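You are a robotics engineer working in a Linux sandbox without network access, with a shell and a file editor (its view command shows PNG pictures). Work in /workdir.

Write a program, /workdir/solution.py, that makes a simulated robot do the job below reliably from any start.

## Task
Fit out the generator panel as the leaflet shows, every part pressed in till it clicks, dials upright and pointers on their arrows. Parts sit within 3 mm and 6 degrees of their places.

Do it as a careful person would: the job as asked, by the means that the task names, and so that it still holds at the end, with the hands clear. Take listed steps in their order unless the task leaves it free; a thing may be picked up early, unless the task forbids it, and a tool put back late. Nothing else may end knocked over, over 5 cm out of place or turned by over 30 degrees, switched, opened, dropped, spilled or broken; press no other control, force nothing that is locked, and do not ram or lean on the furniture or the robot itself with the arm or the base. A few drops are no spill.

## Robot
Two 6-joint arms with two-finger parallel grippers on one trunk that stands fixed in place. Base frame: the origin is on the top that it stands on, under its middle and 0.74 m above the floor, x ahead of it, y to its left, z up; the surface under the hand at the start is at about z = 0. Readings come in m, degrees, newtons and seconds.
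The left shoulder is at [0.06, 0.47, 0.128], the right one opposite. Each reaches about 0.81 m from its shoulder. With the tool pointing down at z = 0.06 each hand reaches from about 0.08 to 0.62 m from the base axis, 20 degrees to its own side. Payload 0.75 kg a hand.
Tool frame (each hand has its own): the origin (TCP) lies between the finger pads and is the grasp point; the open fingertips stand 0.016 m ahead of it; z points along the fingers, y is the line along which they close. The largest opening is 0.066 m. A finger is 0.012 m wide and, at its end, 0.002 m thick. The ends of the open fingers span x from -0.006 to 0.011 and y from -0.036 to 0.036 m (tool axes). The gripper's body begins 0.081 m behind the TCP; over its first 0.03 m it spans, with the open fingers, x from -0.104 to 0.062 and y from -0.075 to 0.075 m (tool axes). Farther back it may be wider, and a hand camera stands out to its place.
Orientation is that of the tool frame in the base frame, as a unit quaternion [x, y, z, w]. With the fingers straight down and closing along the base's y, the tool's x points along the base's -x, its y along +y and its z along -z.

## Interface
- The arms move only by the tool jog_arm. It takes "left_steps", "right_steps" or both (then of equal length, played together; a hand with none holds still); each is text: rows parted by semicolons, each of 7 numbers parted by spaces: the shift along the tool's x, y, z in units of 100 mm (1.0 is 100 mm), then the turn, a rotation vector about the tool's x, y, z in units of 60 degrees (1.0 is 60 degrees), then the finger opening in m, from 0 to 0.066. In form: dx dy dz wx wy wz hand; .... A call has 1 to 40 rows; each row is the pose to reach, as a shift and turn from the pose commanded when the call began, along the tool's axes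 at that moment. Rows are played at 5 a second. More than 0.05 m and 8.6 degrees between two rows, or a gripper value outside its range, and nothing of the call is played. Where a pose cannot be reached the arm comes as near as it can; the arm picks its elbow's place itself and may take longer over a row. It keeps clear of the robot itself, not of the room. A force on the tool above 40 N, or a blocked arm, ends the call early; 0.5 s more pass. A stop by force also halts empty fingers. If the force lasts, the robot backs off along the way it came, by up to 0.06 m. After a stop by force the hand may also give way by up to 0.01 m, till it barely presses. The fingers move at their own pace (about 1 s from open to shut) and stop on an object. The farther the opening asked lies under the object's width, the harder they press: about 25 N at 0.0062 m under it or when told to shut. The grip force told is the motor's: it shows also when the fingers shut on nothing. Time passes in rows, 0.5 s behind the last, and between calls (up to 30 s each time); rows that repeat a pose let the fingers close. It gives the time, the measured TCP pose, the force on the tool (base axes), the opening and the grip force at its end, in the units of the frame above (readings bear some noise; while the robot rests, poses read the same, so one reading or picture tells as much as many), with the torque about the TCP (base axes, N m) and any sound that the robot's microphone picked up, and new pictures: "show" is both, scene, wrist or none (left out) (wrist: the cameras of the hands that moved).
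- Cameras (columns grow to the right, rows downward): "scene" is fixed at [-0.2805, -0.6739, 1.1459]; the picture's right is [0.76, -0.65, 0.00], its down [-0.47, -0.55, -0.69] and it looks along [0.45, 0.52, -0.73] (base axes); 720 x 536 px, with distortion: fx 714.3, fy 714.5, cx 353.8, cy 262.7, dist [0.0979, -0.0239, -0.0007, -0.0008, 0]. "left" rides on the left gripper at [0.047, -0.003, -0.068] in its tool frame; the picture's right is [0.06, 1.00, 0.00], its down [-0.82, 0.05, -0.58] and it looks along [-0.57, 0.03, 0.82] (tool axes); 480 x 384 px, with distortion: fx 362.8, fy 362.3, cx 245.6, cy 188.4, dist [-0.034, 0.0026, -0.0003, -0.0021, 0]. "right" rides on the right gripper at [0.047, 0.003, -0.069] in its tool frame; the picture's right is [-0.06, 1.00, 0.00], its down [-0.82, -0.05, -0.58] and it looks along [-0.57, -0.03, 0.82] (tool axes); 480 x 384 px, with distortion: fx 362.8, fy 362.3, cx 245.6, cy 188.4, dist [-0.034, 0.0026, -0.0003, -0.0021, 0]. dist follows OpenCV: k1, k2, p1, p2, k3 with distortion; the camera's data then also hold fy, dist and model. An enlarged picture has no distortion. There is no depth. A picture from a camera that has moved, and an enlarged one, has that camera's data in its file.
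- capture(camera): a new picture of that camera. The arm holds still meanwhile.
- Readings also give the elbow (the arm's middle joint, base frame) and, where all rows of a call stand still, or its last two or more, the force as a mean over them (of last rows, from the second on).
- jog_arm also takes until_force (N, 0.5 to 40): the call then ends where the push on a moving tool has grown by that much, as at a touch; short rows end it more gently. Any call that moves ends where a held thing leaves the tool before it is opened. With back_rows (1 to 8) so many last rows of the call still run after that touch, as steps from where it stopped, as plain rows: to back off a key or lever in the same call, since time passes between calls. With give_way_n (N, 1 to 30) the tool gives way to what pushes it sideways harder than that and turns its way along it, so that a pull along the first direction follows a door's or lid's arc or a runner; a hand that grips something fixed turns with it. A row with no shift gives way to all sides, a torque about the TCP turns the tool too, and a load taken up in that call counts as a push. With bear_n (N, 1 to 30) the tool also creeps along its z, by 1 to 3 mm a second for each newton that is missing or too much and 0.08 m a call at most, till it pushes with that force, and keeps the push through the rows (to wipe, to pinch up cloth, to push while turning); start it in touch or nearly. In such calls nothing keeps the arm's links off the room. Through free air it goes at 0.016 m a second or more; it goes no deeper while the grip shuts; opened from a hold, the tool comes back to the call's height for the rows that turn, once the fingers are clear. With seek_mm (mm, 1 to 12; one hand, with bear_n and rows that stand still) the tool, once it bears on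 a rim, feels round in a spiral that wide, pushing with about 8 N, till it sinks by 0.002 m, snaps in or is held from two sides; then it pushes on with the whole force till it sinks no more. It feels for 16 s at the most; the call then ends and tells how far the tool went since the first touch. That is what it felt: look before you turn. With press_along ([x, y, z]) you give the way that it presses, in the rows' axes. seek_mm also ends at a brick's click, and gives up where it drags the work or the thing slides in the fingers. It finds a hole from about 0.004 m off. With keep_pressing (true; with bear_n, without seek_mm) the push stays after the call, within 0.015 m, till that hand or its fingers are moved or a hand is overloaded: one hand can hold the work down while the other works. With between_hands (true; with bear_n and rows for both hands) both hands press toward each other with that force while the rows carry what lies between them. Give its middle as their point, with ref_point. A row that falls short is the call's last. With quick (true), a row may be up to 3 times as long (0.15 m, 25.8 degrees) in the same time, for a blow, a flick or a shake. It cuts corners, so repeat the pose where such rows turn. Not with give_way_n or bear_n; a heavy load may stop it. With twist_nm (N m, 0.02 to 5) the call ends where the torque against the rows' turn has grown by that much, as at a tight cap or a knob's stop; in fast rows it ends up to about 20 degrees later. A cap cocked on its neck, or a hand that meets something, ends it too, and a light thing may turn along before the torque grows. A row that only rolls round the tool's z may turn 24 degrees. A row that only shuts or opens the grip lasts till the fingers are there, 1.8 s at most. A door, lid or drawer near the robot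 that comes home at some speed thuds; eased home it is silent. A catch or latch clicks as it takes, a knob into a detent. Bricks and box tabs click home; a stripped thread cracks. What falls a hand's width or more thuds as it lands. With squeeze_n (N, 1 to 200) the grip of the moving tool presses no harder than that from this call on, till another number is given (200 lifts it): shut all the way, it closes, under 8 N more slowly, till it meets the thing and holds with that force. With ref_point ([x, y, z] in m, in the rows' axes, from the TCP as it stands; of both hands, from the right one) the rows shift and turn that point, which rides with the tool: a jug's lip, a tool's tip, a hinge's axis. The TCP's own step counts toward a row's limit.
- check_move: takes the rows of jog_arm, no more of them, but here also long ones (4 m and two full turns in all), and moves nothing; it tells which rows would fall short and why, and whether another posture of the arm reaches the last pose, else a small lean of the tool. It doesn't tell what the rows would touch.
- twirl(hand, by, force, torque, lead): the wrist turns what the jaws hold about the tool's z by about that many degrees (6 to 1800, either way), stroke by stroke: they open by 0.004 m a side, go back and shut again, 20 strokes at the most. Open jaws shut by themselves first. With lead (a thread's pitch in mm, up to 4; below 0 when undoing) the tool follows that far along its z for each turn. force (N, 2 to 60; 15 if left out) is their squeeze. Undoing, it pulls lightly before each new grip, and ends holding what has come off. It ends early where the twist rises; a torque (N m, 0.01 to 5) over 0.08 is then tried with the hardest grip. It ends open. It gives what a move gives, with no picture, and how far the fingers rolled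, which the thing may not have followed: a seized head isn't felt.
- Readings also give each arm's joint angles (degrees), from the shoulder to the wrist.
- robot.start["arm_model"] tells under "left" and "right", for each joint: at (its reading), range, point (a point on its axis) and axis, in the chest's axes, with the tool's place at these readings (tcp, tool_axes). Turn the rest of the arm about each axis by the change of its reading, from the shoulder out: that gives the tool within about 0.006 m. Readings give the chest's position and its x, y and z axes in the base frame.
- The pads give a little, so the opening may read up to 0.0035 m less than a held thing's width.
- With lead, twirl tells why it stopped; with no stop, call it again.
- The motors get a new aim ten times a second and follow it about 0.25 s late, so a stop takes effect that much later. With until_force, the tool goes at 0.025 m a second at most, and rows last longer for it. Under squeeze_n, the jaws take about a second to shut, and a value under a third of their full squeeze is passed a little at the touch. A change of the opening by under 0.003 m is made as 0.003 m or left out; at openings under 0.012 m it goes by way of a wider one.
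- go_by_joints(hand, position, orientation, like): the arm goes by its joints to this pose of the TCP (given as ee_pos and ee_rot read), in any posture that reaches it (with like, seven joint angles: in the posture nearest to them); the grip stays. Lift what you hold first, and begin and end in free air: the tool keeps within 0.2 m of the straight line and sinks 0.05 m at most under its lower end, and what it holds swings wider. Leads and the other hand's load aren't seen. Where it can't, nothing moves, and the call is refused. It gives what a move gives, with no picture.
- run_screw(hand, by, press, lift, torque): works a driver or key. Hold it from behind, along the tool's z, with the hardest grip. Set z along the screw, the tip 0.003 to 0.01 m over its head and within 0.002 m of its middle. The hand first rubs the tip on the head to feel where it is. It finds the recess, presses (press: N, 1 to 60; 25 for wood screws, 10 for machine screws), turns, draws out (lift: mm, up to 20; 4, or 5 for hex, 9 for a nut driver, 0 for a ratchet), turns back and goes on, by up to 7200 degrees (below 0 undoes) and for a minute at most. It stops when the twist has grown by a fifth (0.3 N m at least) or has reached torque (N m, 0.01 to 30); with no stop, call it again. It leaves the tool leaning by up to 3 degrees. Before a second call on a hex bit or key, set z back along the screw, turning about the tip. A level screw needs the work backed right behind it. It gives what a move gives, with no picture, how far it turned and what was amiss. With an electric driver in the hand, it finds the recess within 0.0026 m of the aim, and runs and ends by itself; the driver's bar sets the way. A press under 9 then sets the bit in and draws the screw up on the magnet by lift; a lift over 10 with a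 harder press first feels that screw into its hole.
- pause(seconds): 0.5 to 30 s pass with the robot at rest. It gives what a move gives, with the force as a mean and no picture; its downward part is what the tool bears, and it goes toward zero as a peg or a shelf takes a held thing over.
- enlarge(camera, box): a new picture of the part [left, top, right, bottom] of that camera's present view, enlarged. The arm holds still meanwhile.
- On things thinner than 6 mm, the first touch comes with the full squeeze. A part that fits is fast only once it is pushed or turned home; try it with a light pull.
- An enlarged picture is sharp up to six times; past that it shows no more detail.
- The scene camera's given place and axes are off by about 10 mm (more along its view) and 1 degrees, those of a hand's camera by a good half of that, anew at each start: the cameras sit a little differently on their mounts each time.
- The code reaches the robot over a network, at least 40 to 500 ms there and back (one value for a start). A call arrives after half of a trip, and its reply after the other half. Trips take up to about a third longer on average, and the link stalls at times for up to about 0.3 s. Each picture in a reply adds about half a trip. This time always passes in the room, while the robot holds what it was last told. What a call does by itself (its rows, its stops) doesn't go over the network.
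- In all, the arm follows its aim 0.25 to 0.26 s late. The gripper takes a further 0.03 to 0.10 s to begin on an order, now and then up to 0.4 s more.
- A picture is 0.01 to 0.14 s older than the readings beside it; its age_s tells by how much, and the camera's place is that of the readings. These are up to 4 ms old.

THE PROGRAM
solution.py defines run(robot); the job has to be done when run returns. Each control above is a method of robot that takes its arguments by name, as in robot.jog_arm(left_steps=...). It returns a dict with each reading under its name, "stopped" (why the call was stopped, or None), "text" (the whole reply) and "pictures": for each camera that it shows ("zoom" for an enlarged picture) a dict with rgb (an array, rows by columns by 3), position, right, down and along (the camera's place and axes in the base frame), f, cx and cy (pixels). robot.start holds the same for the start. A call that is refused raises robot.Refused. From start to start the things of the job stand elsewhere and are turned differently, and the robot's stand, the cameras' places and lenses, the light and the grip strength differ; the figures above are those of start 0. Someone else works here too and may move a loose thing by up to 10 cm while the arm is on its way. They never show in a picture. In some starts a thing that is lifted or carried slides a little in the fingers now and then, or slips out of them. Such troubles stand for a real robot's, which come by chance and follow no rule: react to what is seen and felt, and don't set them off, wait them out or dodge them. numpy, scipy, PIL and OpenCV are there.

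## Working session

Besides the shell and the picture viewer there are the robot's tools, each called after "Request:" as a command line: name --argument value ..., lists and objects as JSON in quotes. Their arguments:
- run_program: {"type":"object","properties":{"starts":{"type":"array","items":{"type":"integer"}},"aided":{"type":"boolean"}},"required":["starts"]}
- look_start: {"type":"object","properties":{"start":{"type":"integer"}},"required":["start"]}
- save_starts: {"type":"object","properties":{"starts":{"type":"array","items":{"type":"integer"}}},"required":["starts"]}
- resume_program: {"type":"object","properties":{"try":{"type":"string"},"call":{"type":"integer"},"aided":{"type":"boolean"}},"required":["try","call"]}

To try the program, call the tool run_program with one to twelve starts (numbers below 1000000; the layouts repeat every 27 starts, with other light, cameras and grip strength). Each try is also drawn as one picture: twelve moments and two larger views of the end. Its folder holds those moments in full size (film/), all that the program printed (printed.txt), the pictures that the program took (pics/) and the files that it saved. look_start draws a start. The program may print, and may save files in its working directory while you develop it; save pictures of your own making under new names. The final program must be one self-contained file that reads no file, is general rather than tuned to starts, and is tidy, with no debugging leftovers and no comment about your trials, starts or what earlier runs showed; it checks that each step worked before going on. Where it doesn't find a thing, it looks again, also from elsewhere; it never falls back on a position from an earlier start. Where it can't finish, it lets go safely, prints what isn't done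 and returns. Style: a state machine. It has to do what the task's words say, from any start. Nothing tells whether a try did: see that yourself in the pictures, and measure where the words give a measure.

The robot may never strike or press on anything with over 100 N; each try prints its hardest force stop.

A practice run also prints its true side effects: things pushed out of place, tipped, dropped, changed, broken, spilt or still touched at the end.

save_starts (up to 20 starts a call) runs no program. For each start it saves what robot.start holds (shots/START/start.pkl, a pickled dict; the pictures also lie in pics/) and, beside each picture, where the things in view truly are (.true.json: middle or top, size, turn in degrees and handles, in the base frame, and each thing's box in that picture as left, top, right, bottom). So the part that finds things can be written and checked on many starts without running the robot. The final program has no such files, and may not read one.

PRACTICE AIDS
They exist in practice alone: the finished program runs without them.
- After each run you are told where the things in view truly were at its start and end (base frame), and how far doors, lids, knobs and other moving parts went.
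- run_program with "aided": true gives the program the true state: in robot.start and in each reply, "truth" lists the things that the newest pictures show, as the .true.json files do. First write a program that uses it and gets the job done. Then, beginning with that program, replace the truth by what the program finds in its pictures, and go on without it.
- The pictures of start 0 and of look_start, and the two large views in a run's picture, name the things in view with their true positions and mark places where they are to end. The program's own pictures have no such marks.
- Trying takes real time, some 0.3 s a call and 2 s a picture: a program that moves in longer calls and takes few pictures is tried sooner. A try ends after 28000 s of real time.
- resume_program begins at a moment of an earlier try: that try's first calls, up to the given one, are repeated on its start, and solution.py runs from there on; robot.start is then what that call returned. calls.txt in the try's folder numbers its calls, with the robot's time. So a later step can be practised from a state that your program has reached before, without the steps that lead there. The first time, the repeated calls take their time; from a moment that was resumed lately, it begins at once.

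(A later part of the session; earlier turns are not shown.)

```bash
cd /workdir && cat src/i_job.py
```

```text
from h_scene import *  # build: drop


# ------------------------------------------------------------------- the job

MOST_TROUBLES, MOST_STATES = 14, 150
HOVER, DIP = 36 * MM, 7 * MM
HOVER_SHARES = np.c_[[1, 1.3, 1.6, 2, .7]]
PRESS_FORCES, MOST_PUSHES = np.array([12, 18]), 4
STRAIGHT = .65  # the share of its edges that a part shows in place when it is in its socket
# For each try at entering a socket: the aim's offset along x and y, and how wide to stir, in mm.
ENTRIES = np.array([(0, 0, 2.5), (0, 0, 3.5), (1, 0, 4), (-.5, .9, 4), (-.5, -.9, 5)]) * MM


class Step:
    """One part to fit, and what has been tried for it."""

    def __init__(self, kind, place):
        self.kind, self.seat = kind, frame((*np.multiply(place, MM), kind.seat))
        self.troubles, self.states, self.pushes, self.turns = 0, 0, 0, 0
        self.last_place, self.search = None, None

    def __str__(self):
        x, y = self.seat[:2, 3] / MM
        return f'the {self.kind.name} at ({x:.0f}, {y:.0f}) mm on the panel'


class Held:
    """A part in the fingers, and how it sits there."""

    def __init__(self, arm, kind, pose):
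        """Measure the part that stood at this pose till the fingers just now shut on it."""
        self.arm, self.kind, self.spin = arm, kind, 0.
        view, tool = arm.look(), arm.tool
        middle, closing, axis = carry(pose, kind.middle)[0], tool[:3, 1], pose[:3, 2]
        along = closing * (closing @ axis)
        axes = aligned(pose[:3, :3], 2, unit(max(along, axis - along, key=length)))
        pose = frame(middle + closing * (closing @ (tool[:3, 3] - middle)) - axes @ kind.middle, axes)
        shift = view.best_shift(kind.solid, pose[None], (4, 10))[2]
        start = view.shifted(pose, carry(tool, PINCH)[0], shift)
        seen, _, share = view.fit(kind.solid, start, doubt((1.5, 1, 1), (.5, .5, 1)), (3, 3, 2, 2),
                                  tool[:3, :3], prior=pose)
        log('grip', 'share %.2f' % share, change_to(inverse(tool) @ seen, inverse(tool) @ pose) / doubt(1, 1), 'opening %.1f' % (arm.opening / MM))  # dev
        pose = seen if share > .35 else pose
        keep('grip', view, kind, pose)  # dev
        self.imprint = Imprint(view, kind.solid, pose)
        self.settle(inverse(tool) @ pose)

    def settle(self, imprinted):
        self.imprinted = imprinted
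        radius = np.hypot(self.kind.solid.radius, self.kind.middle[2])
        self.arm.load = np.c_[carry(imprinted, self.kind.middle), radius]

    @property
    def hold(self):
        """The part's pose in the tool frame."""
        return self.imprinted @ frame(axes=turn(2, self.spin))

    @property
    def pose(self):
        return self.arm.tool @ self.hold

    def is_gripped(self):
        return self.arm.opening > self.arm.grip + 2.5 * MM

    def follow(self, view):
        """Take in any slide. Tells whether it is still known how the part sits."""
        if not self.is_gripped():
            raise Trouble(f'the {self.kind.name} is no longer in the fingers')
        if len(self.imprint.marks[0]) < 24:
            return True
        imprinted, closeness = self.imprint.follow(view, self.arm.tool, self.imprinted, PINCH)
        log('hold', len(self.imprint.marks[0]), 'share %.2f' % closeness, change_to(imprinted, self.imprinted) / doubt(1, 1), 'opening %.1f' % (self.arm.opening / MM))  # dev
        keep('hold', view, self.kind, self.arm.tool @ imprinted)  # dev
        if closeness > .3:
            self.settle(imprinted)
        return closeness > .3

    def read_face(self, view):
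        """Take in which way the dial or the pointer points."""
        top = self.pose @ frame(2 * self.kind.middle)
        angle, likeness = self.kind.face.read(view, top, 1.5 * MM, ((180, 6), (4, .5)))
        log('face %.2f' % likeness, 'turned %.1f' % (angle / DEG))  # dev
        if likeness > .45:
            self.spin += self.kind.squared(angle)
        return likeness > .45


class Job:
    """The state machine. Each state is a method that returns the next state, or None at the end."""

    def __init__(self, robot):
        self.bench, self.refusal = Bench(robot), robot.Refused
        self.steps, self.undone, self.prepared = [Step(*entry) for entry in KIT], [], False
        self.part = None  # the sighting of the part in work, while it is at rest
        self.leg = None  # how it is grasped and where it goes
        self.held = None  # how it sits in the fingers
        self.seen = None  # the panel's pose as the hand over the socket last saw it
        self.clicks = 0  # how many clicks had been heard when this step began

    @property
    def step(self):
        return self.steps[0]

    @property
    def arm(self):
        return self.bench.arm

    def run(self, state):
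        while state:
            checkpoint(self, state)  # dev
            try:
                state = state()
            except (Trouble, self.refusal) as trouble:
                print(f'Trouble: {trouble}')
                if not self.steps:
                    break
                self.step.troubles += 1
                state = self.recover
            if state and self.steps:
                self.step.states += 1
                if self.step.troubles > MOST_TROUBLES or self.step.states > MOST_STATES:
                    state = self.give_up
        for step in self.undone + self.steps:
            print(f'Not done: {step}')

    # States

    def prepare(self):
        """Find the panel, learn the arms' errors on it, and survey the table."""
        bench, records = self.bench, []
        bench.find_panel()
        for side in SHOULDER:
            bench.calibrate(side, records)
        for _ in bench.sweep(bench.table_spots(), 2.5):
            pass
        bench.on_table = [part.middle[:2] for part in bench.parts() if part.score > SURE]
        self.prepared = True
        return self.choose

    def choose(self):
        """Settle on the part for the leaflet's next step."""
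        if not self.steps:
            return self.finish
        self.part = self.candidate(self.step.last_place)
        return self.examine if self.part else self.search

    def search(self):
        """Look for the part, first where it was last and then farther off."""
        step = self.step
        if step.search is None:
            step.search = self.bench.sweeps(step.last_place)
        for _ in step.search:
            if self.candidate(step.last_place):
                return self.choose
        step.search = None
        self.bench.upset[step.kind] = self.bench.upset.get(step.kind, LOW_ODDS) + MORE_ODDS
        step.troubles += 3
        raise Trouble(f'the {step.kind.name} was not found')

    def examine(self):
        """Look at the part from close by, till two views agree on what it is and how it lies."""
        bench, step, earlier = self.bench, self.step, self.part
        views = bench.views(bench.room(), [earlier.middle], (.16, .2), (-5, 10, 25, 40))
        for view in itertools.islice(views, 4):
            bench.forget(earlier)
            found = bench.study(view, [earlier])[0]
            part = self.candidate(earlier.middle)
            if part not in found:
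                continue
            if part.agrees_with(earlier) and part.score + min(earlier.score, SURE) > 1.8 * SURE:
                self.part, step.last_place, step.search = part, part.middle, None
                return self.verify if self.is_in_socket(part) else self.pick
            if length(part.middle - earlier.middle) > 40 * MM:
                break
            earlier = part
        bench.forget(earlier)
        if self.part.score > SURE:
            step.last_place = self.part.middle
        return self.choose

    def pick(self):
        """Grasp the part in the way that leads to its socket soonest, and lift it."""
        bench, part, kind = self.bench, self.part, self.step.kind
        room, whole = bench.room(without=part), bench.room()
        leg = self.leg = self.planner(room).first_leg(part.pose)
        log('leg', kind.name, (part.middle / MM).round(), round(part.pose[2, 2], 2), leg.side, 'lean %.0f' % (np.arctan2(leg.grasp[2, 0], -leg.grasp[2, 2]) / DEG), 'roll %.0f' % (np.arcsin(leg.grasp[2, 1]) / DEG), 'w %.0f+%.0f' % (leg.width / MM, leg.spare / MM), 'gap %.1f' % (room.clearance(leg.side, joints_for(leg.side, leg.grasp), min(.066, leg.width + leg.spare)) / MM), leg.landing.spot, leg.landing.axis)  # dev
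        bench.use(whole, leg.side)
        arm, closing = self.arm, leg.grasp[:3, 1]
        arm.grip = min(leg.width + leg.spare, WIDE_OPEN)
        back, camera_is_low = unit(UP - closing[2] * closing), leg.grasp[2, 0] < -.3
        ways = [unit(back - leg.grasp[:3, 2]), .7 * back] if camera_is_low else HOVER_SHARES * back
        self.hover(room, leg.grasp, ways, whole)
        pose = self.confirm(arm.look(), part, camera_is_low)
        grasp = pose @ inverse(part.pose) @ leg.grasp
        arm.home_in(grasp, back, (24, 13, 5, 0))
        arm.make_up(grasp, 1.3 * MM)
        log('at grasp', change_to(grasp, arm.tool) / doubt(1, 1))  # dev
        bench.upset[kind] = LOW_ODDS + MORE_ODDS
        arm.set_grip(leg.width - 8 * MM)
        if not -5 * MM < arm.opening - leg.width < 5 * MM:
            raise Trouble(f'the fingers shut to {arm.opening / MM:.0f} mm on the {kind.name}')
        bench.forget(part)
        self.held = Held(arm, kind, pose)
        if self.is_in_socket(part) and leg.landing.spot is None:
            self.align(afresh=True)
            return self.press
        arm.lift(HOVER + 10 * MM)
        self.held.follow(arm.look())
        return self.insert if leg.landing.spot is None else self.set_down

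    def set_down(self):
        """Put the held part on the table, to be taken again in a better way."""
        bench, arm, held = self.bench, self.arm, self.held
        room = bench.room()
        self.hover(room, self.landing_pose(room))
        held.follow(arm.look())
        arm.home_in(self.landing_pose(room), UP, (20, 12))
        known = held.follow(arm.look())
        goal = self.landing_pose(room)
        for gap in (5, -1):
            arm.glide(raised(goal, gap * MM), correction=.8)
        log('at landing', change_to(goal, arm.tool) / doubt(1, 1), 'tilt %.1f' % (np.arccos(held.pose[2, 2]) / DEG))  # dev
        settles = held.pose[:3, 2] @ self.leg.landing.axis > np.cos(6 * DEG)
        axes = aligned(held.pose[:3, :3], 2, self.leg.landing.axis)
        place = carry(held.pose, held.kind.middle)[0] * (1, 1, 0)
        self.part = Sighting(held.kind, held.kind.resting(place, axes), SURE + .1)
        bench.sightings.append(self.part)
        self.step.last_place = self.part.middle
        self.let_go(FINGER_ROOM)
        return self.pick if known and settles and not self.step.troubles else self.examine

    def insert(self):
        """Line the held part up with its socket by sight, and let it in gently."""
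        bench, arm, step, kind = self.bench, self.arm, self.step, self.step.kind
        for looked_round in (False, True):
            room, self.seen = bench.room(), bench.panel.pose
            self.hover(room, self.socket_pose(kind.mouth))
            if self.align(afresh=True) or looked_round:
                break
            bench.relocate_panel()
        step.pushes = 0
        for *offset, radius in ENTRIES:
            arm.home_in(self.socket_pose(kind.mouth), UP, (20, 14))
            self.align()
            joints, margin = arm.solve(raised(self.socket_pose(kind.seat), 6 * MM))
            if margin < 0 or room.clearance(arm.side, joints, arm.opening) < -2 * MM:
                raise Trouble(f'the {kind.name} sits too far askew in the fingers')
            if self.enter(frame((*offset, 0)), radius):
                return self.press
            arm.lift(14 * MM)
        raise Trouble(f'the {kind.name} did not enter its socket')

    def press(self):
        """Lower the part in its socket and press it home.

        A round dial or knob would roll between the fingers, so it is only turned the right way.
        """
        arm, held, kind = self.arm, self.held, self.step.kind
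        rolls = kind.face and not kind.solid.square
        askew = bearing(held.pose[:3, 0] @ self.seen[:3, :3]) if rolls else 0
        log('askew %.1f' % (askew / DEG))  # dev
        goal = held.pose @ frame(axes=turn(2, -askew)) @ inverse(held.hold)
        rest = self.foot()[2] - kind.seat
        if not self.has_clicked():
            arm.glide(goal)
            arm.glide(raised(goal, -rest), SLOW / 2)
            log('lowered %.1f' % ((self.foot()[2] - kind.seat) / MM))  # dev
        if not self.has_clicked() and self.foot()[2] > kind.seat + 6.5 * MM:
            raise Trouble(f'the {kind.name} sticks on its way into the socket')
        if not self.has_clicked() and not rolls:
            arm.press(PRESS_FORCES)
        log('pressed', self.has_clicked(), 'short %.1f' % ((self.foot()[2] - kind.seat) / MM))  # dev
        self.step.last_place = self.socket_middle()
        self.let_go(TIGHT_ROOM + MM)
        return self.verify

    def verify(self):
        """See how the part stands in its socket, and go on only when it has clicked in."""
        bench, step, kind = self.bench, self.step, self.step.kind
        view = self.arm.look()
        pose, paint, share = self.measure_seat(view)
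        offset = change_to(inverse(self.seen) @ pose, step.seat)
        log('verify', self.has_clicked(), 'paint %.2f share %.2f' % (paint, share), offset / doubt(1, 1))  # dev
        bench.forget(Sighting(kind, pose, 0))
        there = paint > .11
        straight = there and share > STRAIGHT
        worn_out = step.pushes == MOST_PUSHES
        if self.has_clicked() or straight and worn_out:
            if not self.has_clicked():
                print(f'No click was heard, but under the hardest push {step} looks home.')
            bench.panel.fit(kind.solid, step.seat)
            bench.loose.remove(kind)
            self.next_step()
            return self.choose
        if straight and kind.face and abs(offset[5]) > min(2.5 + .5 * step.turns, 5) * DEG:
            self.part, step.turns = Sighting(kind, pose, SURE), step.turns + 1
            return self.pick
        toppled = not straight and any(
            part.kind is kind and part.score > SURE and part.is_on_panel
            for part in bench.study(view)[0])
        if there and not toppled and not worn_out:
            return self.push
        raise Trouble(f'the {kind.name} is not home in its socket')

    def push(self):
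        """Press the part home with the shut fingers."""
        bench, arm, step = self.bench, self.arm, self.step
        room, top = bench.room(), carry(self.seen @ step.seat, 2 * step.kind.middle)[0]
        headings = bearing(-arm.tool[:3, 0]) + HEADINGS[:, None]
        axes = tool_axes(headings, np.arange(-30, 31, 5) * DEG).reshape(-1, 3, 3)
        tools = frame(top - axes @ (PINCH + TIP * UP), axes)
        costs = (awkwardness(room, arm, raised(tools, 8 * MM), 0) + 30 * (1 + axes[:, 2, 2])
                 + arm.effort(arm.solve(tools)[0]))
        goal = tools[costs.argmin()]
        self.hover(room, goal)
        arm.set_grip(0)
        arm.home_in(goal, UP, (20, 12, 6, 2, -1))
        if arm.tool[2, 3] > goal[2, 3] + 10 * MM:
            raise Trouble(f'the {step.kind.name} stands on the rim of its socket')
        arm.press(PRESS_FORCES + 4 * step.pushes, 1.5 * MM * step.pushes)
        step.pushes += 1
        log('pushed', self.has_clicked(), change_to(goal, arm.tool) / doubt(1, 1))  # dev
        arm.lift(HOVER)
        arm.set_grip(min(step.kind.width + FINGER_ROOM, WIDE_OPEN))
        return self.verify

    def recover(self):
        """Get the hand empty and clear, so that the step can begin again."""
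        bench, arm, step = self.bench, self.arm, self.step
        if not self.prepared:
            return self.prepare
        if self.held and self.has_clicked():
            self.let_go(TIGHT_ROOM + MM)
            return self.verify
        if self.held and self.held.is_gripped():
            arm.lift(24 * MM)
            landing = self.planner(bench.room()).refuge(arm.side, arm.tool, self.held.hold)
            self.leg = self.leg._replace(landing=landing)
            return self.set_down
        dropped, self.held, arm.load = self.held, None, NO_LOAD
        arm.set_grip(max(arm.grip, arm.opening + 6 * MM))
        if dropped:
            step.last_place, step.search = arm.tool[:3, 3] * (1, 1, 0), None
            arm.grip = min(step.kind.width + FINGER_ROOM, WIDE_OPEN)
        arm.lift(np.clip(.13 - arm.tool[2, 3], 0, HOVER))
        near = dropped and length((step.last_place - self.socket_middle())[:2]) < 25 * MM
        return self.verify if near and self.measure_seat(arm.look())[2] > STRAIGHT else self.choose

    def give_up(self):
        """Leave this step, and any that would cover it, undone."""
        failed = self.next_step()
        covering = [step for step in self.steps
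                    if length(step.seat[:2, 3] - failed.seat[:2, 3]) < MM]
        self.undone += [failed] + covering
        self.steps = [step for step in self.steps if step not in covering]
        if self.held:
            outline = carry(self.held.pose, failed.kind.solid.rims[0])
            drop = min(self.bench.room().gap(outline).min(), outline[:, 2].min())
            self.arm.glide(raised(self.arm.tool, -drop))
            self.let_go(TIGHT_ROOM)
        return self.choose if self.prepared else None

    def finish(self):
        self.arm.grip = WIDE_OPEN
        self.bench.park(self.bench.room())
        if not self.undone:
            print('All parts are in.')

    # Helpers

    def has_clicked(self):
        return self.bench.clicks > self.clicks

    def next_step(self):
        self.clicks, self.bench.upset = self.bench.clicks, {}
        return self.steps.pop(0)

    def socket_middle(self):
        """Where the middle of the part in work is when it is home."""
        return carry(self.bench.panel.pose @ self.step.seat, self.step.kind.middle)[0]

    def is_in_socket(self, part):
        off = part.middle - self.socket_middle()
        return length(off[:2]) < 3 * MM and off[2] < 6 * MM and rest_of(part.pose) == UPRIGHT

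    def foot(self):
        """Where the held part's foot is, in the panel's frame."""
        return (inverse(self.seen) @ self.held.pose)[:3, 3]

    def candidate(self, near):
        """The most likely part of the kind in work; of several good ones, the nearest."""
        parts = [part for part in self.bench.parts() if part.kind is self.step.kind]
        return max(parts, default=None, key=lambda part: part.score + (
            0 if near is None else np.exp(-length((part.middle - near)[:2]) / .06)))

    def planner(self, room):
        """A planner whose choices vary the more, the more has gone wrong in this step."""
        bench, step = self.bench, self.step
        return Planner(bench.arms, room, step.kind, bench.panel, bench.panel.pose @ step.seat,
                       bench.free_spots(room, step.kind),
                       lambda count: bench.dice.random(count) * (.1 + step.troubles))

    def hover(self, room, tool, ways=HOVER_SHARES * UP, whole=None):
        """Go to the first free pose of those that lie these ways from the given one."""
        arm = self.arm
        joints, margins = arm.solve(frame(HOVER * np.array(ways)) @ tool)
        gaps = room.clearance(arm.side, joints, arm.grip, arm.load)
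        self.bench.go(whole or room, joints[np.argmax(np.minimum(gaps, 3 * MM) + (margins > 0))])

    def let_go(self, spare):
        self.arm.set_grip(self.leg.width + spare)
        self.held, self.arm.load = None, NO_LOAD
        self.arm.lift(HOVER + 10 * MM)

    def confirm(self, view, part, camera_is_low):
        """The part's pose as seen from just over it."""
        kind, pivot = part.kind, carry(part.pose, part.kind.pinch)[0]
        turns = kind.solid.square or rest_of(part.pose) == LYING
        angles = np.arange(-9, 10, 3) * DEG if turns else [0]
        swung = frame(pivot, turn(2, angles)) @ frame(-pivot) @ part.pose
        _, pose, shift = view.best_shift(kind.solid, swung, 11)
        pose, _, share = view.fit(kind.solid, view.shifted(pose, pivot, shift),
                                  doubt((2, 2, .6), (.1, .1, 4 if turns else .1)), (4, 3, 2, 2),
                                  prior=part.pose)
        finder = Finder(view, self.arm.table, self.bench.panel)
        paint = finder.paint_score(kind, pose)
        log('confirm', 'share %.2f paint %.2f' % (share, paint), change_to(pose, part.pose) / doubt(1, 1))  # dev
        keep('confirm', view, kind, pose)  # dev
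        if share < .4 or paint < (.08 if camera_is_low else .18):
            raise Trouble(f'the {kind.name} does not show where it was')
        if finder.is_reversed(kind, pose):
            raise Trouble(f'the {kind.name} lies the other way round')
        return pose

    def landing_pose(self, room):
        """The tool's pose that rests the held part on its spot, as squarely as there is room for."""
        arm, landing, hold = self.arm, self.leg.landing, self.held.hold
        askew = swing(landing.axes @ hold[:3, 2], landing.axis)
        for share in (1, .8, .6, .3, 0):
            axes = Rotation.from_rotvec(share * askew).as_matrix() @ landing.axes
            tool = frame(landing.spot - axes @ PINCH, axes)
            tips = carry(tool, FINGER_BALLS[:5, :3])[:, 2].min() - 2 * MM
            lowest = carry(tool @ hold, self.held.kind.solid.rims[0])[:, 2].min()
            tool = raised(tool, -min(lowest, tips))
            joints, margin = arm.solve(tool)
            if margin > 0 and room.clearance(arm.side, joints, self.leg.width + FINGER_ROOM) > 0:
                break
        return tool

    def socket_pose(self, height):
        """The tool's pose that has the held part's foot so high over its place on the panel."""
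        hold = self.held.hold
        axes = aligned(self.seen[:3, :3].T @ self.leg.landing.axes @ hold[:3, :3], 2, UP)
        place = np.r_[self.step.seat[:2, 3], height]
        return self.seen @ frame(place, np.eye(3) if self.step.kind.face else axes) @ inverse(hold)

    def align(self, afresh=False, strict=True):
        """Measure the held part and the panel in one picture. Tells whether the panel showed."""
        view, held, kind = self.arm.look(), self.held, self.step.kind
        known = held.follow(view) and (kind.face is None or held.read_face(view))
        if strict and not known:
            raise Trouble(f'the {kind.name} does not show as it should in the fingers')
        view.cover(carry(held.pose, kind.solid.rims[0]), 3)
        leeway = (doubt(2, .5), WIDE_SEARCH) if afresh else (doubt(.7, .2), WIDE_SEARCH[2:])
        pose, _, share = view.fit(self.bench.panel, self.seen, *leeway)
        log('panel', 'share %.2f' % share, change_to(pose, self.seen) / doubt(1, 1))  # dev
        keep('panel', view, self.bench.panel, pose)  # dev
        if share > .5:
            self.seen = pose
        return share > .5

    def enter(self, offset, radius):
        """Lower the part into its socket, stirring if it sticks. Tells whether it went in."""
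        arm, kind = self.arm, self.step.kind
        mouth = offset @ self.socket_pose(kind.mouth)
        for gap in (8, 4.5, 2):
            arm.glide(raised(mouth, gap * MM), correction=.8)
        miss = arm.make_up(raised(mouth, 2 * MM), 3 * MM)
        log('at mouth', miss / MM)  # dev
        if length(miss[:2]) > 3 * MM or miss[2] < -4.5 * MM:
            return False
        arm.glide(raised(mouth, -DIP), SLOW / 3, correction=.5)
        log('dipped %.1f' % ((kind.mouth - self.foot()[2]) / MM), change_to(raised(mouth, -DIP), arm.tool) / doubt(1, 1))  # dev
        if self.foot()[2] > kind.mouth - DIP + 2 * MM:
            arm.stir(raised(mouth, -DIP), radius)
            log('sought %.1f' % ((kind.mouth - self.foot()[2]) / MM))  # dev
        self.align(strict=False)
        off, upright = self.foot() - self.step.seat[:3, 3], self.held.pose[:3, 2] @ self.seen[:3, 2]
        log('entered %.1f' % ((kind.mouth - self.foot()[2]) / MM), off / MM, 'tilt %.1f' % (np.arccos(upright) / DEG))  # dev
        return self.has_clicked() or (self.foot()[2] < kind.mouth - .6 * DIP
                                      and length(off[:2]) < 3 * MM and upright > np.cos(5 * DEG))

    def measure_seat(self, view):
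        """The pose of the part in its socket, and how well its paints and its edges show there."""
        panel, step, kind = self.bench.panel, self.step, self.step.kind
        finder, clear = Finder(view, self.arm.table, panel), view.clear.copy()
        view.cover(carry(panel.pose @ step.seat, kind.solid.rims[0]), 8)
        pose, _, share = view.fit(panel, panel.pose, doubt(2, .5), WIDE_SEARCH)
        self.seen, view.clear = pose if share > .5 else panel.pose, clear
        pose, _, share = view.fit(kind.solid, self.seen @ step.seat, doubt((1, 1, 1.5), 1))
        if kind.face:
            pose = kind.oriented(view, pose, ((180, 6), (4, .5)))[0]
        keep('seat', view, kind, pose)  # dev
        return pose, finder.paint_score(kind, pose), share


def run(robot):
    job = Job(robot)
    job.run(job.prepare)
```

```bash
cd /workdir && cat src/d_parts.py
```

```text
from c_view import *  # build: drop


# --------------------------------------------------------------------- parts

class Face:
    """The marks on a part's top that tell which way it points, drawn so far from its middle."""

    def __init__(self, paint, half):
        self.cell = half * MM / 36
        fine = paint(lattice(np.full(2, 36 * self.cell), self.cell / 3) / MM)
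        self.sketch = cv2.GaussianBlur(fine.astype(np.float32), (0, 0), 2.5)[::3, ::3].copy()

    def read(self, view, top, span, steps):
        """The angle by which the marks are turned from this pose, and how plainly they show."""
        pose = top
        for reach, step in steps:
            pose, likeness = match(view, self.sketch, self.cell, pose, span,
                                   np.arange(-reach, reach + step / 2, step) * DEG)
        return bearing(pose[:3, 0] @ top[:3, :3]), likeness


def dial(radius, green_to, red_from):
    """A dial whose scale has this radius in mm; its green and red arcs part at these degrees."""
    def paint(places):
        away = places[..., :2] / radius + (0, .15)
        out, angle = length(away), (bearing(away) / DEG + 90) % 360 - 90
        tick = 200 - 220 / 6 * np.clip(np.round((200 - angle) * 6 / 220), 0, 6)
        colours = np.full(places.shape, PAINTS['white'])
        colours[(out > .87) & (out < .985) & (angle < 90) & (angle > green_to)] = PAINTS['green']
        colours[(out > .87) & (out < .985) & (angle < red_from) & (angle > -20)] = PAINTS['red']
        lines = (out * np.abs(angle - tick) * DEG < .024) & (out < 1) & ((out > .77) | (tick == 200))
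        colours[lines | (out < .146)] = PAINTS['black']
        return colours
    return Face(paint, 16)


def pointer(body, stripe):
    def paint(places):
        marked = (np.abs(places[..., :1]) < 1.2) & (places[..., 1:2] > 0)
        return np.where(marked, PAINTS[stripe], PAINTS[body])
    return Face(paint, 8.5)


class Kind:
    """A kind of part. Its z axis points out of the panel, its y axis up a dial or along a pointer.

    In mm: `pinch` is the height at which it is held; `mouth` and `seat` are the heights of its
    foot over the panel as it enters and when it is home. `tilts` are the degrees at which it
    can rest, the usual one first, and `face` is given where it has to point the right way.
    """

    def __init__(self, name, solid, pinch, mouth, seat, tilts, face=None):
        self.name, self.solid, self.face = name, solid, face
        self.pinch, self.mouth, self.seat = np.array([0, 0, pinch * MM]), mouth * MM, seat * MM
        self.tilts, self.lying = np.array(tilts) * DEG, sorted(tilts)[1]
        self.middle = np.array([0, 0, solid.height / 2])
        self.width = 2 * np.interp(pinch * MM + np.arange(-4, 5) * MM, solid.z, solid.r).max()
        self.attitudes = np.array([turn(2, azimuth) @ turn(1, tilt) for tilt in self.tilts
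                                   for azimuth in self.azimuths(tilt)])

    def azimuths(self, tilt):
        """The turns on the table that tell apart how the part looks at this tilt."""
        if 0 < tilt < np.pi:
            return np.arange(0, 360, 20) * DEG
        return np.arange(0, 90, 10 if self.solid.square else 90) * DEG

    def oriented(self, view, pose, steps=((180, 12), (8, 2))):
        """The pose turned as the part's face shows it, and how plainly that shows."""
        angle, likeness = self.face.read(view, pose @ frame(2 * self.middle), 1.2 * MM, steps)
        return pose @ frame(axes=turn(2, self.squared(angle))), likeness

    def squared(self, angle):
        """The nearest turn about its axis that leaves the part's shape as it is."""
        return np.round(angle / (np.pi / 2)) * np.pi / 2 if self.solid.square else angle

    def resting(self, place, axes):
        """Poses with these axes that have the middle over the place and the lowest point on it."""
        lowest = (self.solid.rims[0] @ axes[..., 2, :, None]).min((-1, -2))
        return frame(place - axes @ self.middle * (1, 1, 0) - lowest[..., None] * UP, axes)


def lens(paint):
    solid = Solid((0, 14.1, paint), (18.5, 14.1, paint), (26.2, 12.5, paint), (29, 0, paint))
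    return Kind(f'{paint} lens', solid, 14, 10, .5, (0, 90, 170))


def button(paint):
    solid = Solid((0, 10.85, paint), (19.7, 10.85, paint), (19.7, 14.5, 'steel'), (24.2, 14.5, 'steel'),
                  (24.2, 13.5, 'steel'), (32.1, 13.5, paint), (33, 0, paint))
    return Kind(f'{paint} button', solid, 27.5, 0, -20, (83, 0, 180))


def knob(paint, stripe):
    solid = Solid(*((z, r, paint) for z, r in ((0, 14.5), (1.5, 14.5), (1.5, 12.1), (16.9, 12.1),
                                               (18.2, 11.1), (18.2, 0))))
    return Kind(f'{paint} knob', solid, 11, 15, 1.8, (0, 97, 180), pointer(paint, stripe))


METER = Kind('speed meter', Solid(
    (0, 21.9, 'black'), (28.3, 21.9, 'black'), (28.3, 23.8, 'black'), (38.5, 23.8, 'black'),
    (39.3, 20.6, 'black'), (39.3, 0, 'white'), square=True), 35.5, 0, -28, (0, 86, 180), dial(16.4, 22, 15))
GAUGE = Kind('oil gauge', Solid(
    (0, 22.6, 'steel'), (27.7, 22.6, 'steel'), (27.7, 26, 'steel'), (38.2, 26, 'steel'),
    (39.1, 22.2, 'steel'), (39.1, 0, 'white')), 35, 0, -28, (0, 83, 180), dial(17.8, 38, 30))
BUZZER = Kind('buzzer', Solid(
    (0, 11, 'black'), (19.4, 11, 'black'), (19.4, 15, 'black'), (31.5, 15, 'black'),
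    *((33.2, r, 'steel') for r in (11.8, 9.95, 7.75, 5.9, 3.7, 0))), 27.5, 0, -20, (0, 78, 180))
MUSHROOM = Kind('mushroom button', Solid(
    (0, 10.9, 'black'), (19.9, 10.9, 'black'), (19.9, 14.4, 'black'), (32.7, 14.4, 'black'),
    (32.7, 19.9, 'red'), (42.8, 19.9, 'red'), (48, 0, 'red')), 36, 0, -20, (0, 75, 170))
BULB = Kind('bulb', Solid(
    (0, 5.5, 'steel'), (1, 6.3, 'steel'), (11.75, 6.5, 'steel'), (22.25, 6.5, 'white'), (23.65, 4.1, 'white'),
    (24, 0, 'yellow')), 18.5, 10, 0, (90, 0, 180))

# The leaflet's steps in their order: each part with its place on the panel, in mm.
KIT = [*zip((METER, GAUGE, BUZZER, MUSHROOM), (hole[:2] for hole in HOLES)),
       *((BULB, (x, LAMP_ROW)) for x in COLUMNS),
       *zip(map(lens, ('white', 'green', 'orange', 'red')), ((x, LAMP_ROW) for x in COLUMNS)),
       *zip(map(button, ('blue', 'green', 'red', 'yellow')), (hole[:2] for hole in HOLES[4:])),
       *zip((knob('black', 'white'), knob('grey', 'red')), SHAFTS)]


# ------------------------------------------------------------- finding parts

# How far a paint may differ: in its tint, and in the logarithm of its brightness down and up.
LEEWAY = {'table': (.05, .4, .25), 'shade': (.05, .25, .3), 'panel': (.06, .35, .25),
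          'black': (.15, 9, .5), 'grey': (.08, .35, .3), 'steel': (.15, .7, 9),
          'white': (.09, .22, 9)}
BRIGHT_LEEWAY = (.13, .7, .45)
LIKELY, SURE = .2, .3
LOW_ODDS, MORE_ODDS = .65, .25


@functools.cache
def paint_table():
    """How much every colour, in steps of 4, looks like each paint."""
    def split(colours):
        top = colours.max(-1, keepdims=True) + 10
        return (colours + 10) / top, np.log(top[..., 0])

    tints, levels = split(np.moveaxis(np.mgrid[2:256:4, 2:256:4, 2:256:4], 0, -1).astype(np.float32))
    likeness = []
    for paint, colour in PAINTS.items():
        (tint, level), (off, down, up) = split(np.array(colour)), LEEWAY.get(paint, BRIGHT_LEEWAY)
        misfit = ((length(tints - tint) / off) ** 2
                  + ((levels - level) / np.where(levels < level, down, up)) ** 2)
        likeness.append((255 * np.exp(-misfit / 2)).astype(np.uint8))
    return np.stack(likeness, -1)


class Sighting:
    """A part at rest somewhere, and how well a picture bore that out (0 to 1)."""

    def __init__(self, kind, pose, score):
        self.kind, self.pose, self.score = kind, pose, score
        self.middle = carry(pose, kind.middle)[0]
        self.outline, self.is_on_panel = carry(pose, kind.solid.rims[0]), self.middle[2] > PANEL_TOP

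    def overlaps(self, other, margin=0.):
        return length(self.middle - other.middle) < .46 * (self.kind.width + other.kind.width) + margin

    def agrees_with(self, other):
        return (self.kind is other.kind and length(self.middle - other.middle) < 8 * MM
                and self.pose[:3, 2] @ other.pose[:3, 2] > np.cos((12 if self.is_on_panel else 30) * DEG))


class Finder:
    """Finds parts in one view.

    `table` is the table's colour as that camera shows it. `upset` holds the kinds of which a
    part may have fallen, each with the odds that it lies at an unusual tilt.
    """

    def __init__(self, view, table, panel, upset=()):
        self.view, self.panel, self.upset = view, panel, dict(upset)
        self.colours = view.rgb * np.float32(PAINTS['table'] / table)
        blurred = cv2.GaussianBlur(self.colours, (0, 0), 1.2)
        slope = np.hypot(cv2.Sobel(blurred, -1, 1, 0), cv2.Sobel(blurred, -1, 0, 1)).max(2) / 8
        lit, shaded, top = (self.liken(blurred)[..., PAINT_NUMBER[paint]] > 40
                            for paint in ('table', 'shade', 'panel'))
        on_panel = view.hull(carry(panel.pose, panel.corners))
        lit, smooth = np.where(on_panel, top, lit), (slope < 2.2) * view.clear
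        plain = opened(smooth * lit, 7) | opened(smooth * (lit | (shaded > on_panel)), 15)
        patches = cv2.connectedComponents(plain, connectivity=4)[1]
        sizes = np.bincount(patches.ravel(), lit.ravel())
        self.bare = plain * (sizes > (45 * MM * view.focal / view.eye[2]) ** 2)[patches]
        self.ground = (lit | top * cv2.dilate(view.hull(panel.box()), disc(9))
                       | shaded * cv2.dilate(self.bare, disc(9))).astype(np.float32)
        self.likeness = self.liken(self.colours)
        self.likeness[self.bare > 0] //= 3
        for points in [carry(panel.pose, rim) for rim in panel.rims] + panel.bodies():
            self.likeness[view.hull(points) > 0] //= 2

    @staticmethod
    def liken(colours):
        return paint_table()[tuple(np.moveaxis(np.clip(colours // 4, 0, 63).astype(int), -1, 0))]

    def skin(self, kind, poses):
        """The patches of the part at these poses, and the area of each that shows."""
        toward = (self.view.eye - carry(poses, kind.middle)) @ poses[..., :3, :3]
        return carry(poses, kind.solid.skin[0]), kind.solid.areas[(toward[..., 0, :] @ OUTLOOKS.T).argmax(-1)]

    def likeness_at(self, kind, points):
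        """How much each patch looks like its paint, and whether it is in view."""
        pixels = self.view.project(points)
        column, row = np.moveaxis(
            np.clip(pixels + .5, 0, np.array(self.ground.shape[::-1]) - 1).astype(int), -1, 0)
        return self.likeness[row, column, kind.solid.skin[2]] / 255, self.view.sees(pixels)

    def paint_score(self, kind, poses):
        """How well each paint that should show does show."""
        points, areas = self.skin(kind, poses)
        (likeness, in_view), paints = self.likeness_at(kind, points), kind.solid.skin[2]
        seen, members = areas * in_view, paints[:, None] == np.unique(paints)
        totals = seen @ members + 1e-12
        means = (seen * likeness) @ members / totals
        weights = totals ** .7 / (totals ** .7).sum(-1, keepdims=True)
        return ((means + .03) ** weights).prod(-1) * np.minimum(1, seen.sum(-1) / areas.sum(-1) + .2) ** 2

    def odds(self, kind, poses):
        """A discount on poses in which the part is not at its usual tilt."""
        rise = poses[..., 2, 2]
        usual = np.select([np.abs(rise - np.cos(kind.tilts[0])) < .1, rise > .99], [1, .9])
        return np.maximum(usual, self.upset.get(kind, LOW_ODDS))

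    def free_share(self, pixels):
        """The share of bare table or panel at these pixels."""
        seen = self.view.sees(pixels)
        return sample(self.ground, pixels)[seen].sum() / (seen.sum() + 1)

    def score(self, kind, pose):
        """The product of how well the paints, the edges and the surroundings bear the part out."""
        _, pixels, normals = self.view.trace(kind.solid, pose)
        hull = cv2.convexHull(self.view.project(carry(pose, kind.solid.rims[0])).astype(np.float32))[:, 0]
        outer = np.array([cv2.pointPolygonTest(hull, pixel, True) < 1 for pixel in pixels.tolist()])
        if outer.sum() < 8:
            return 0.
        edges = np.average(self.view.agreement(pixels, normals), weights=1 + 2 * outer)
        halo = pixels[outer] + unit(pixels[outer] - hull.mean(0)) * (
            3 * MM * self.view.focal / length(pose[:3, 3] - self.view.eye))
        in_view = min(1, self.view.sees(hull).mean() + .15)
        return (np.sqrt(self.paint_score(kind, pose)) * edges * (.2 + .8 * self.free_share(halo))
                * in_view * self.odds(kind, pose))

    def is_reversed(self, kind, pose):
        """Whether this is a bulb that lies the other way round, which its outline does not tell.

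        Of its ends only the glass one is yellow, and from the side the glass is the paler half.
        """
        toward = unit((self.view.eye - carry(pose, kind.middle)[0]) @ pose[:3, :3])
        end_on = abs(toward[2]) > .6
        if end_on:
            points = 2 * MM * circle(8) + 2 * kind.middle * (toward[2] > 0)
        else:
            flank = turn(2, bearing(toward) + np.arange(-60, 61, 10) * DEG)[..., 0]
            heights = np.add.outer((2.5, 14), np.linspace(0, 7, 6)) * MM
            points = heights[..., None, None] * UP + kind.solid.radius * flank
        pixels = self.view.project(carry(pose, points))
        if kind is not BULB or not self.view.sees(pixels).all():
            return False
        colours = sample(self.colours, pixels) / PAINTS['table']
        if end_on:
            red, _, blue = np.median(colours, 0)
            return (red > 1.35 * blue) != (toward[2] > 0)
        base, glass = np.quantile(colours.mean(-1), .25, (1, 2))
        return glass < base

    def settle(self, kind, pose):
        """Slide and turn the part on its ground till it lies where the picture shows it."""
        turns = kind.solid.square or abs(pose[2, 2]) < .999
        pivot = carry(pose, kind.pinch)[0]
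        swung = frame(pivot, turn(2, np.arange(-30, 31, 5) * DEG if turns else [0])) @ frame(-pivot) @ pose
        reach = int(np.clip(4.5 * MM * self.view.focal / length(pivot - self.view.eye), 4, 11))
        _, pose, shift = self.view.best_shift(kind.solid, swung, reach)
        pose = frame(self.view.meet(self.view.project(pivot) + shift, pivot[2]) - pivot) @ pose
        pose = self.view.fit(kind.solid, pose, doubt((4, 4, .5), (.01, .01, 4 if turns else .01)), (2, 2, 2))[0]
        if self.is_reversed(kind, pose):
            pose = pose @ frame(2 * kind.middle, turn(0, np.pi))
        return self.sighting(kind, pose)

    def sighting(self, kind, pose):
        score = self.score(kind, pose)
        if kind.face and pose[2, 2] > .8 and score > LIKELY:
            pose, likeness = kind.oriented(self.view, pose)
            score *= min(1, .3 + likeness)
        return Sighting(kind, pose, score)

    def cocked(self, kind, x, y, half, square):
        """The best sighting of a part that leans in any way in this hole of the panel.

        Of many random poses, those breed that match the paints, lie low and clear the hole's rim.
        """
        mouth, back = self.panel.pose @ frame((x * MM, y * MM, 0)), frame(-kind.middle)
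        dice = np.random.default_rng(0)
        poses = frame(dice.normal(.7 * kind.middle, 4 * MM, (1500, 3)), Rotation.from_euler(
            'zyz', dice.uniform(0, (360, 70, 360), (1500, 3)), degrees=True).as_matrix())
        for spread, count in ((1, 80), (.75, 66), (.55, 50), (0, 40)):
            points, areas = self.skin(kind, mouth @ poses @ back)
            likeness, in_view = self.likeness_at(kind, points)
            match = (areas * in_view * (points[..., 2] > PANEL_TOP) * (likeness - .3)).sum(1)
            rims = carry(poses @ back, kind.solid.rims[0]) / MM
            outside = np.linalg.norm(rims[..., :2], np.inf if square else 2, -1) - half
            clash = np.minimum(outside, -rims[..., 2]).max(1)
            costs = clash ** 2 / 100 + 5 * poses[:, 2, 3] - match / areas.sum(1).mean()
            best = poses[costs.argsort()[:count]]
            young = np.repeat(best, 400 // count, 0)
            poses = np.vstack([best, nudged(young, dice.normal(0, spread * doubt(3, 10), (len(young), 6)))])
        tries = [self.view.best_shift(kind.solid, pose[None], 6) for pose in mouth @ best @ back]
        fits = [self.view.fit(kind.solid, self.view.shifted(pose, pose[:3, 3], shift), doubt(4, 8),
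                              (6, 4, 3, 2, 2))[0]
                for _, pose, shift in sorted(tries, key=lambda entry: -entry[0])[:10]]
        return self.sighting(kind, max(fits, key=lambda pose: self.score(kind, pose)))

    def snags(self, kind, found):
        """The open holes in view that such a part may be stuck in, and where else it half shows."""
        fitted = [pose[:2, 3] / MM for _, pose in self.panel.fitted]
        for x, y, half, square in HOLES:
            mouth = carry(self.panel.pose, np.array([x, y, 0]) * MM)[0]
            if (half * MM > kind.solid.r[1] and self.view.sees(self.view.project(mouth))
                    and all(length(place - (x, y)) > 1 for place in fitted)):
                yield x, y, half, square
        for part in best_of(found):
            if part.kind is kind and part.is_on_panel and LIKELY / 2 < part.score < SURE:
                yield *carry(inverse(self.panel.pose), part.middle)[0, :2] / MM, 0, False

    def blobs(self, region):
        """Patches of one paint, or of anything but table: the paint's numbers, middle and area."""
        masks = [(list(PAINT_NUMBER.values()), self.bare == 0)]
        masks += [([PAINT_NUMBER[paint]], self.likeness[..., PAINT_NUMBER[paint]] > 90)
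                  for paint in ('black', 'white', 'red', 'orange', 'yellow', 'green', 'blue')]
        bridge = 2 * int(5 * MM * self.view.focal / self.view.eye[2]) + 1
        for paints, mask in masks:
            mask = cv2.morphologyEx(opened(mask * region, 3), cv2.MORPH_CLOSE, disc(bridge))
            for contour in cv2.findContours(mask, cv2.RETR_LIST, cv2.CHAIN_APPROX_SIMPLE)[0]:
                moments = cv2.moments(contour)
                if moments['m00'] > 25 and cv2.contourArea(contour, True) < 0:
                    yield paints, np.array([moments['m10'], moments['m01']]) / moments['m00'], moments['m00']

    def guesses(self, kind, paints, pixel, area, ground):
        """Poses at which the part's patches of these paints would make the blob, with their scores."""
        poses = kind.resting(self.view.meet(pixel, ground + kind.middle[2]) * (1, 1, 0) + ground * UP, kind.attitudes)
        points, areas = self.skin(kind, poses)
        areas = areas * np.isin(kind.solid.skin[2], paints) + 1e-12
        middles = np.einsum('np,npk->nk', areas, points) / areas.sum(1)[:, None]
        poses = frame(self.view.meet(pixel, middles[:, 2:]) - middles) @ poses
        ratio = np.maximum(areas.sum(1) / area, area / areas.sum(1))
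        scores = self.paint_score(kind, poses) / np.sqrt(ratio) * np.sqrt(self.odds(kind, poses))
        return zip(scores, itertools.repeat(kind), poses)

    def explain(self, kinds, region):
        """Sightings of these kinds that may account for the blobs in this region of the picture."""
        for paints, pixel, size in self.blobs(region):
            ground = PANEL_TOP * self.panel.covers(self.view.meet(pixel, PANEL_TOP + 10 * MM))
            scale = length(self.view.meet(pixel, ground + 15 * MM) - self.view.eye) / self.view.focal
            area = size * scale ** 2 / length(self.view.rays(pixel)) ** 3
            ring = pixel + circle(24)[:, :2] * (np.sqrt(area / np.pi) + 12 * MM) / scale
            if not (6 * MM) ** 2 < area < (80 * MM) ** 2 or self.free_share(ring) < .3:
                continue
            guesses = [guess for kind in kinds if np.isin(kind.solid.skin[2], paints).any()
                       for guess in self.guesses(kind, paints, pixel, area, ground)]
            tried = []
            for score, kind, pose in sorted(guesses, key=lambda guess: -guess[0]):
                if score < .25 or len(tried) == 5:
                    break
                if not any(kind is other and pose[:3, 2] @ axis > .8 for other, axis in tried):
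                    tried.append((kind, pose[:3, 2]))
                    yield self.settle(kind, pose)

    def find(self, kinds, expected=()):
        """Sightings of these kinds, on the table or on the panel; rivals for one thing included."""
        found = [self.settle(part.kind, part.pose) for part in expected
                 if part.kind in kinds and self.view.sees(self.view.project(part.middle))]
        found += self.explain(kinds, self.view.clear)
        for kind in self.upset:
            others = sum(self.view.hull(part.outline) for part in found
                         if part.kind is not kind and part.score > SURE)
            found += self.explain([kind], self.view.clear * (others == 0))
            found += [self.cocked(kind, *snag) for snag in self.snags(kind, found)]
        found = best_of(sighting for sighting in found if sighting.score > LIKELY)
        return [part for rank, part in enumerate(found) if not any(
            self.hidden(part, better.outline) and not better.overlaps(part) for better in found[:rank])]

    def hidden(self, part, points):
        """Whether the part's middle shows within the convex body round the points."""
        return sample(self.view.hull(points), self.view.project(part.middle)) > 0

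    def doubt_of(self, part):
        """The factor by which to lower the score of an earlier sighting that was not repeated."""
        pixels = self.view.project(part.outline)
        if sample(self.bare, pixels, cv2.BORDER_CONSTANT).mean() > .8:
            return 0
        in_view = self.view.sees(pixels).all() and unit(self.view.eye - part.middle)[2] > .8
        return .8 if in_view and not self.hidden(part, self.panel.box()) else 1


def best_of(sightings):
    """The best sighting of each kind at each place."""
    kept = []
    for sighting in sorted(sightings, key=lambda sighting: -sighting.score):
        if not any(other.kind is sighting.kind and other.overlaps(sighting) for other in kept):
            kept.append(sighting)
    return kept


def share_out(sightings, kinds):
    """The sightings that together best account for these parts, with one part to a thing."""
    things = []
    for sighting in sorted(sightings, key=lambda sighting: -sighting.score):
        rivals = next((rivals for rivals in things if rivals[0].overlaps(sighting)), None)
        if rivals is None:
            things.append(rivals := [])
        rivals.append(sighting)
    table = [[next((rival for rival in rivals if rival.kind is kind), None) for rivals in things]
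             for kind in kinds]
    gains = np.array([[entry.score ** 2 if entry else 0 for entry in row] for row in table])
    pairs = zip(*linear_sum_assignment(gains.reshape(len(kinds), len(things)), maximize=True))
    return [table[row][column] for row, column in pairs if table[row][column]]
```

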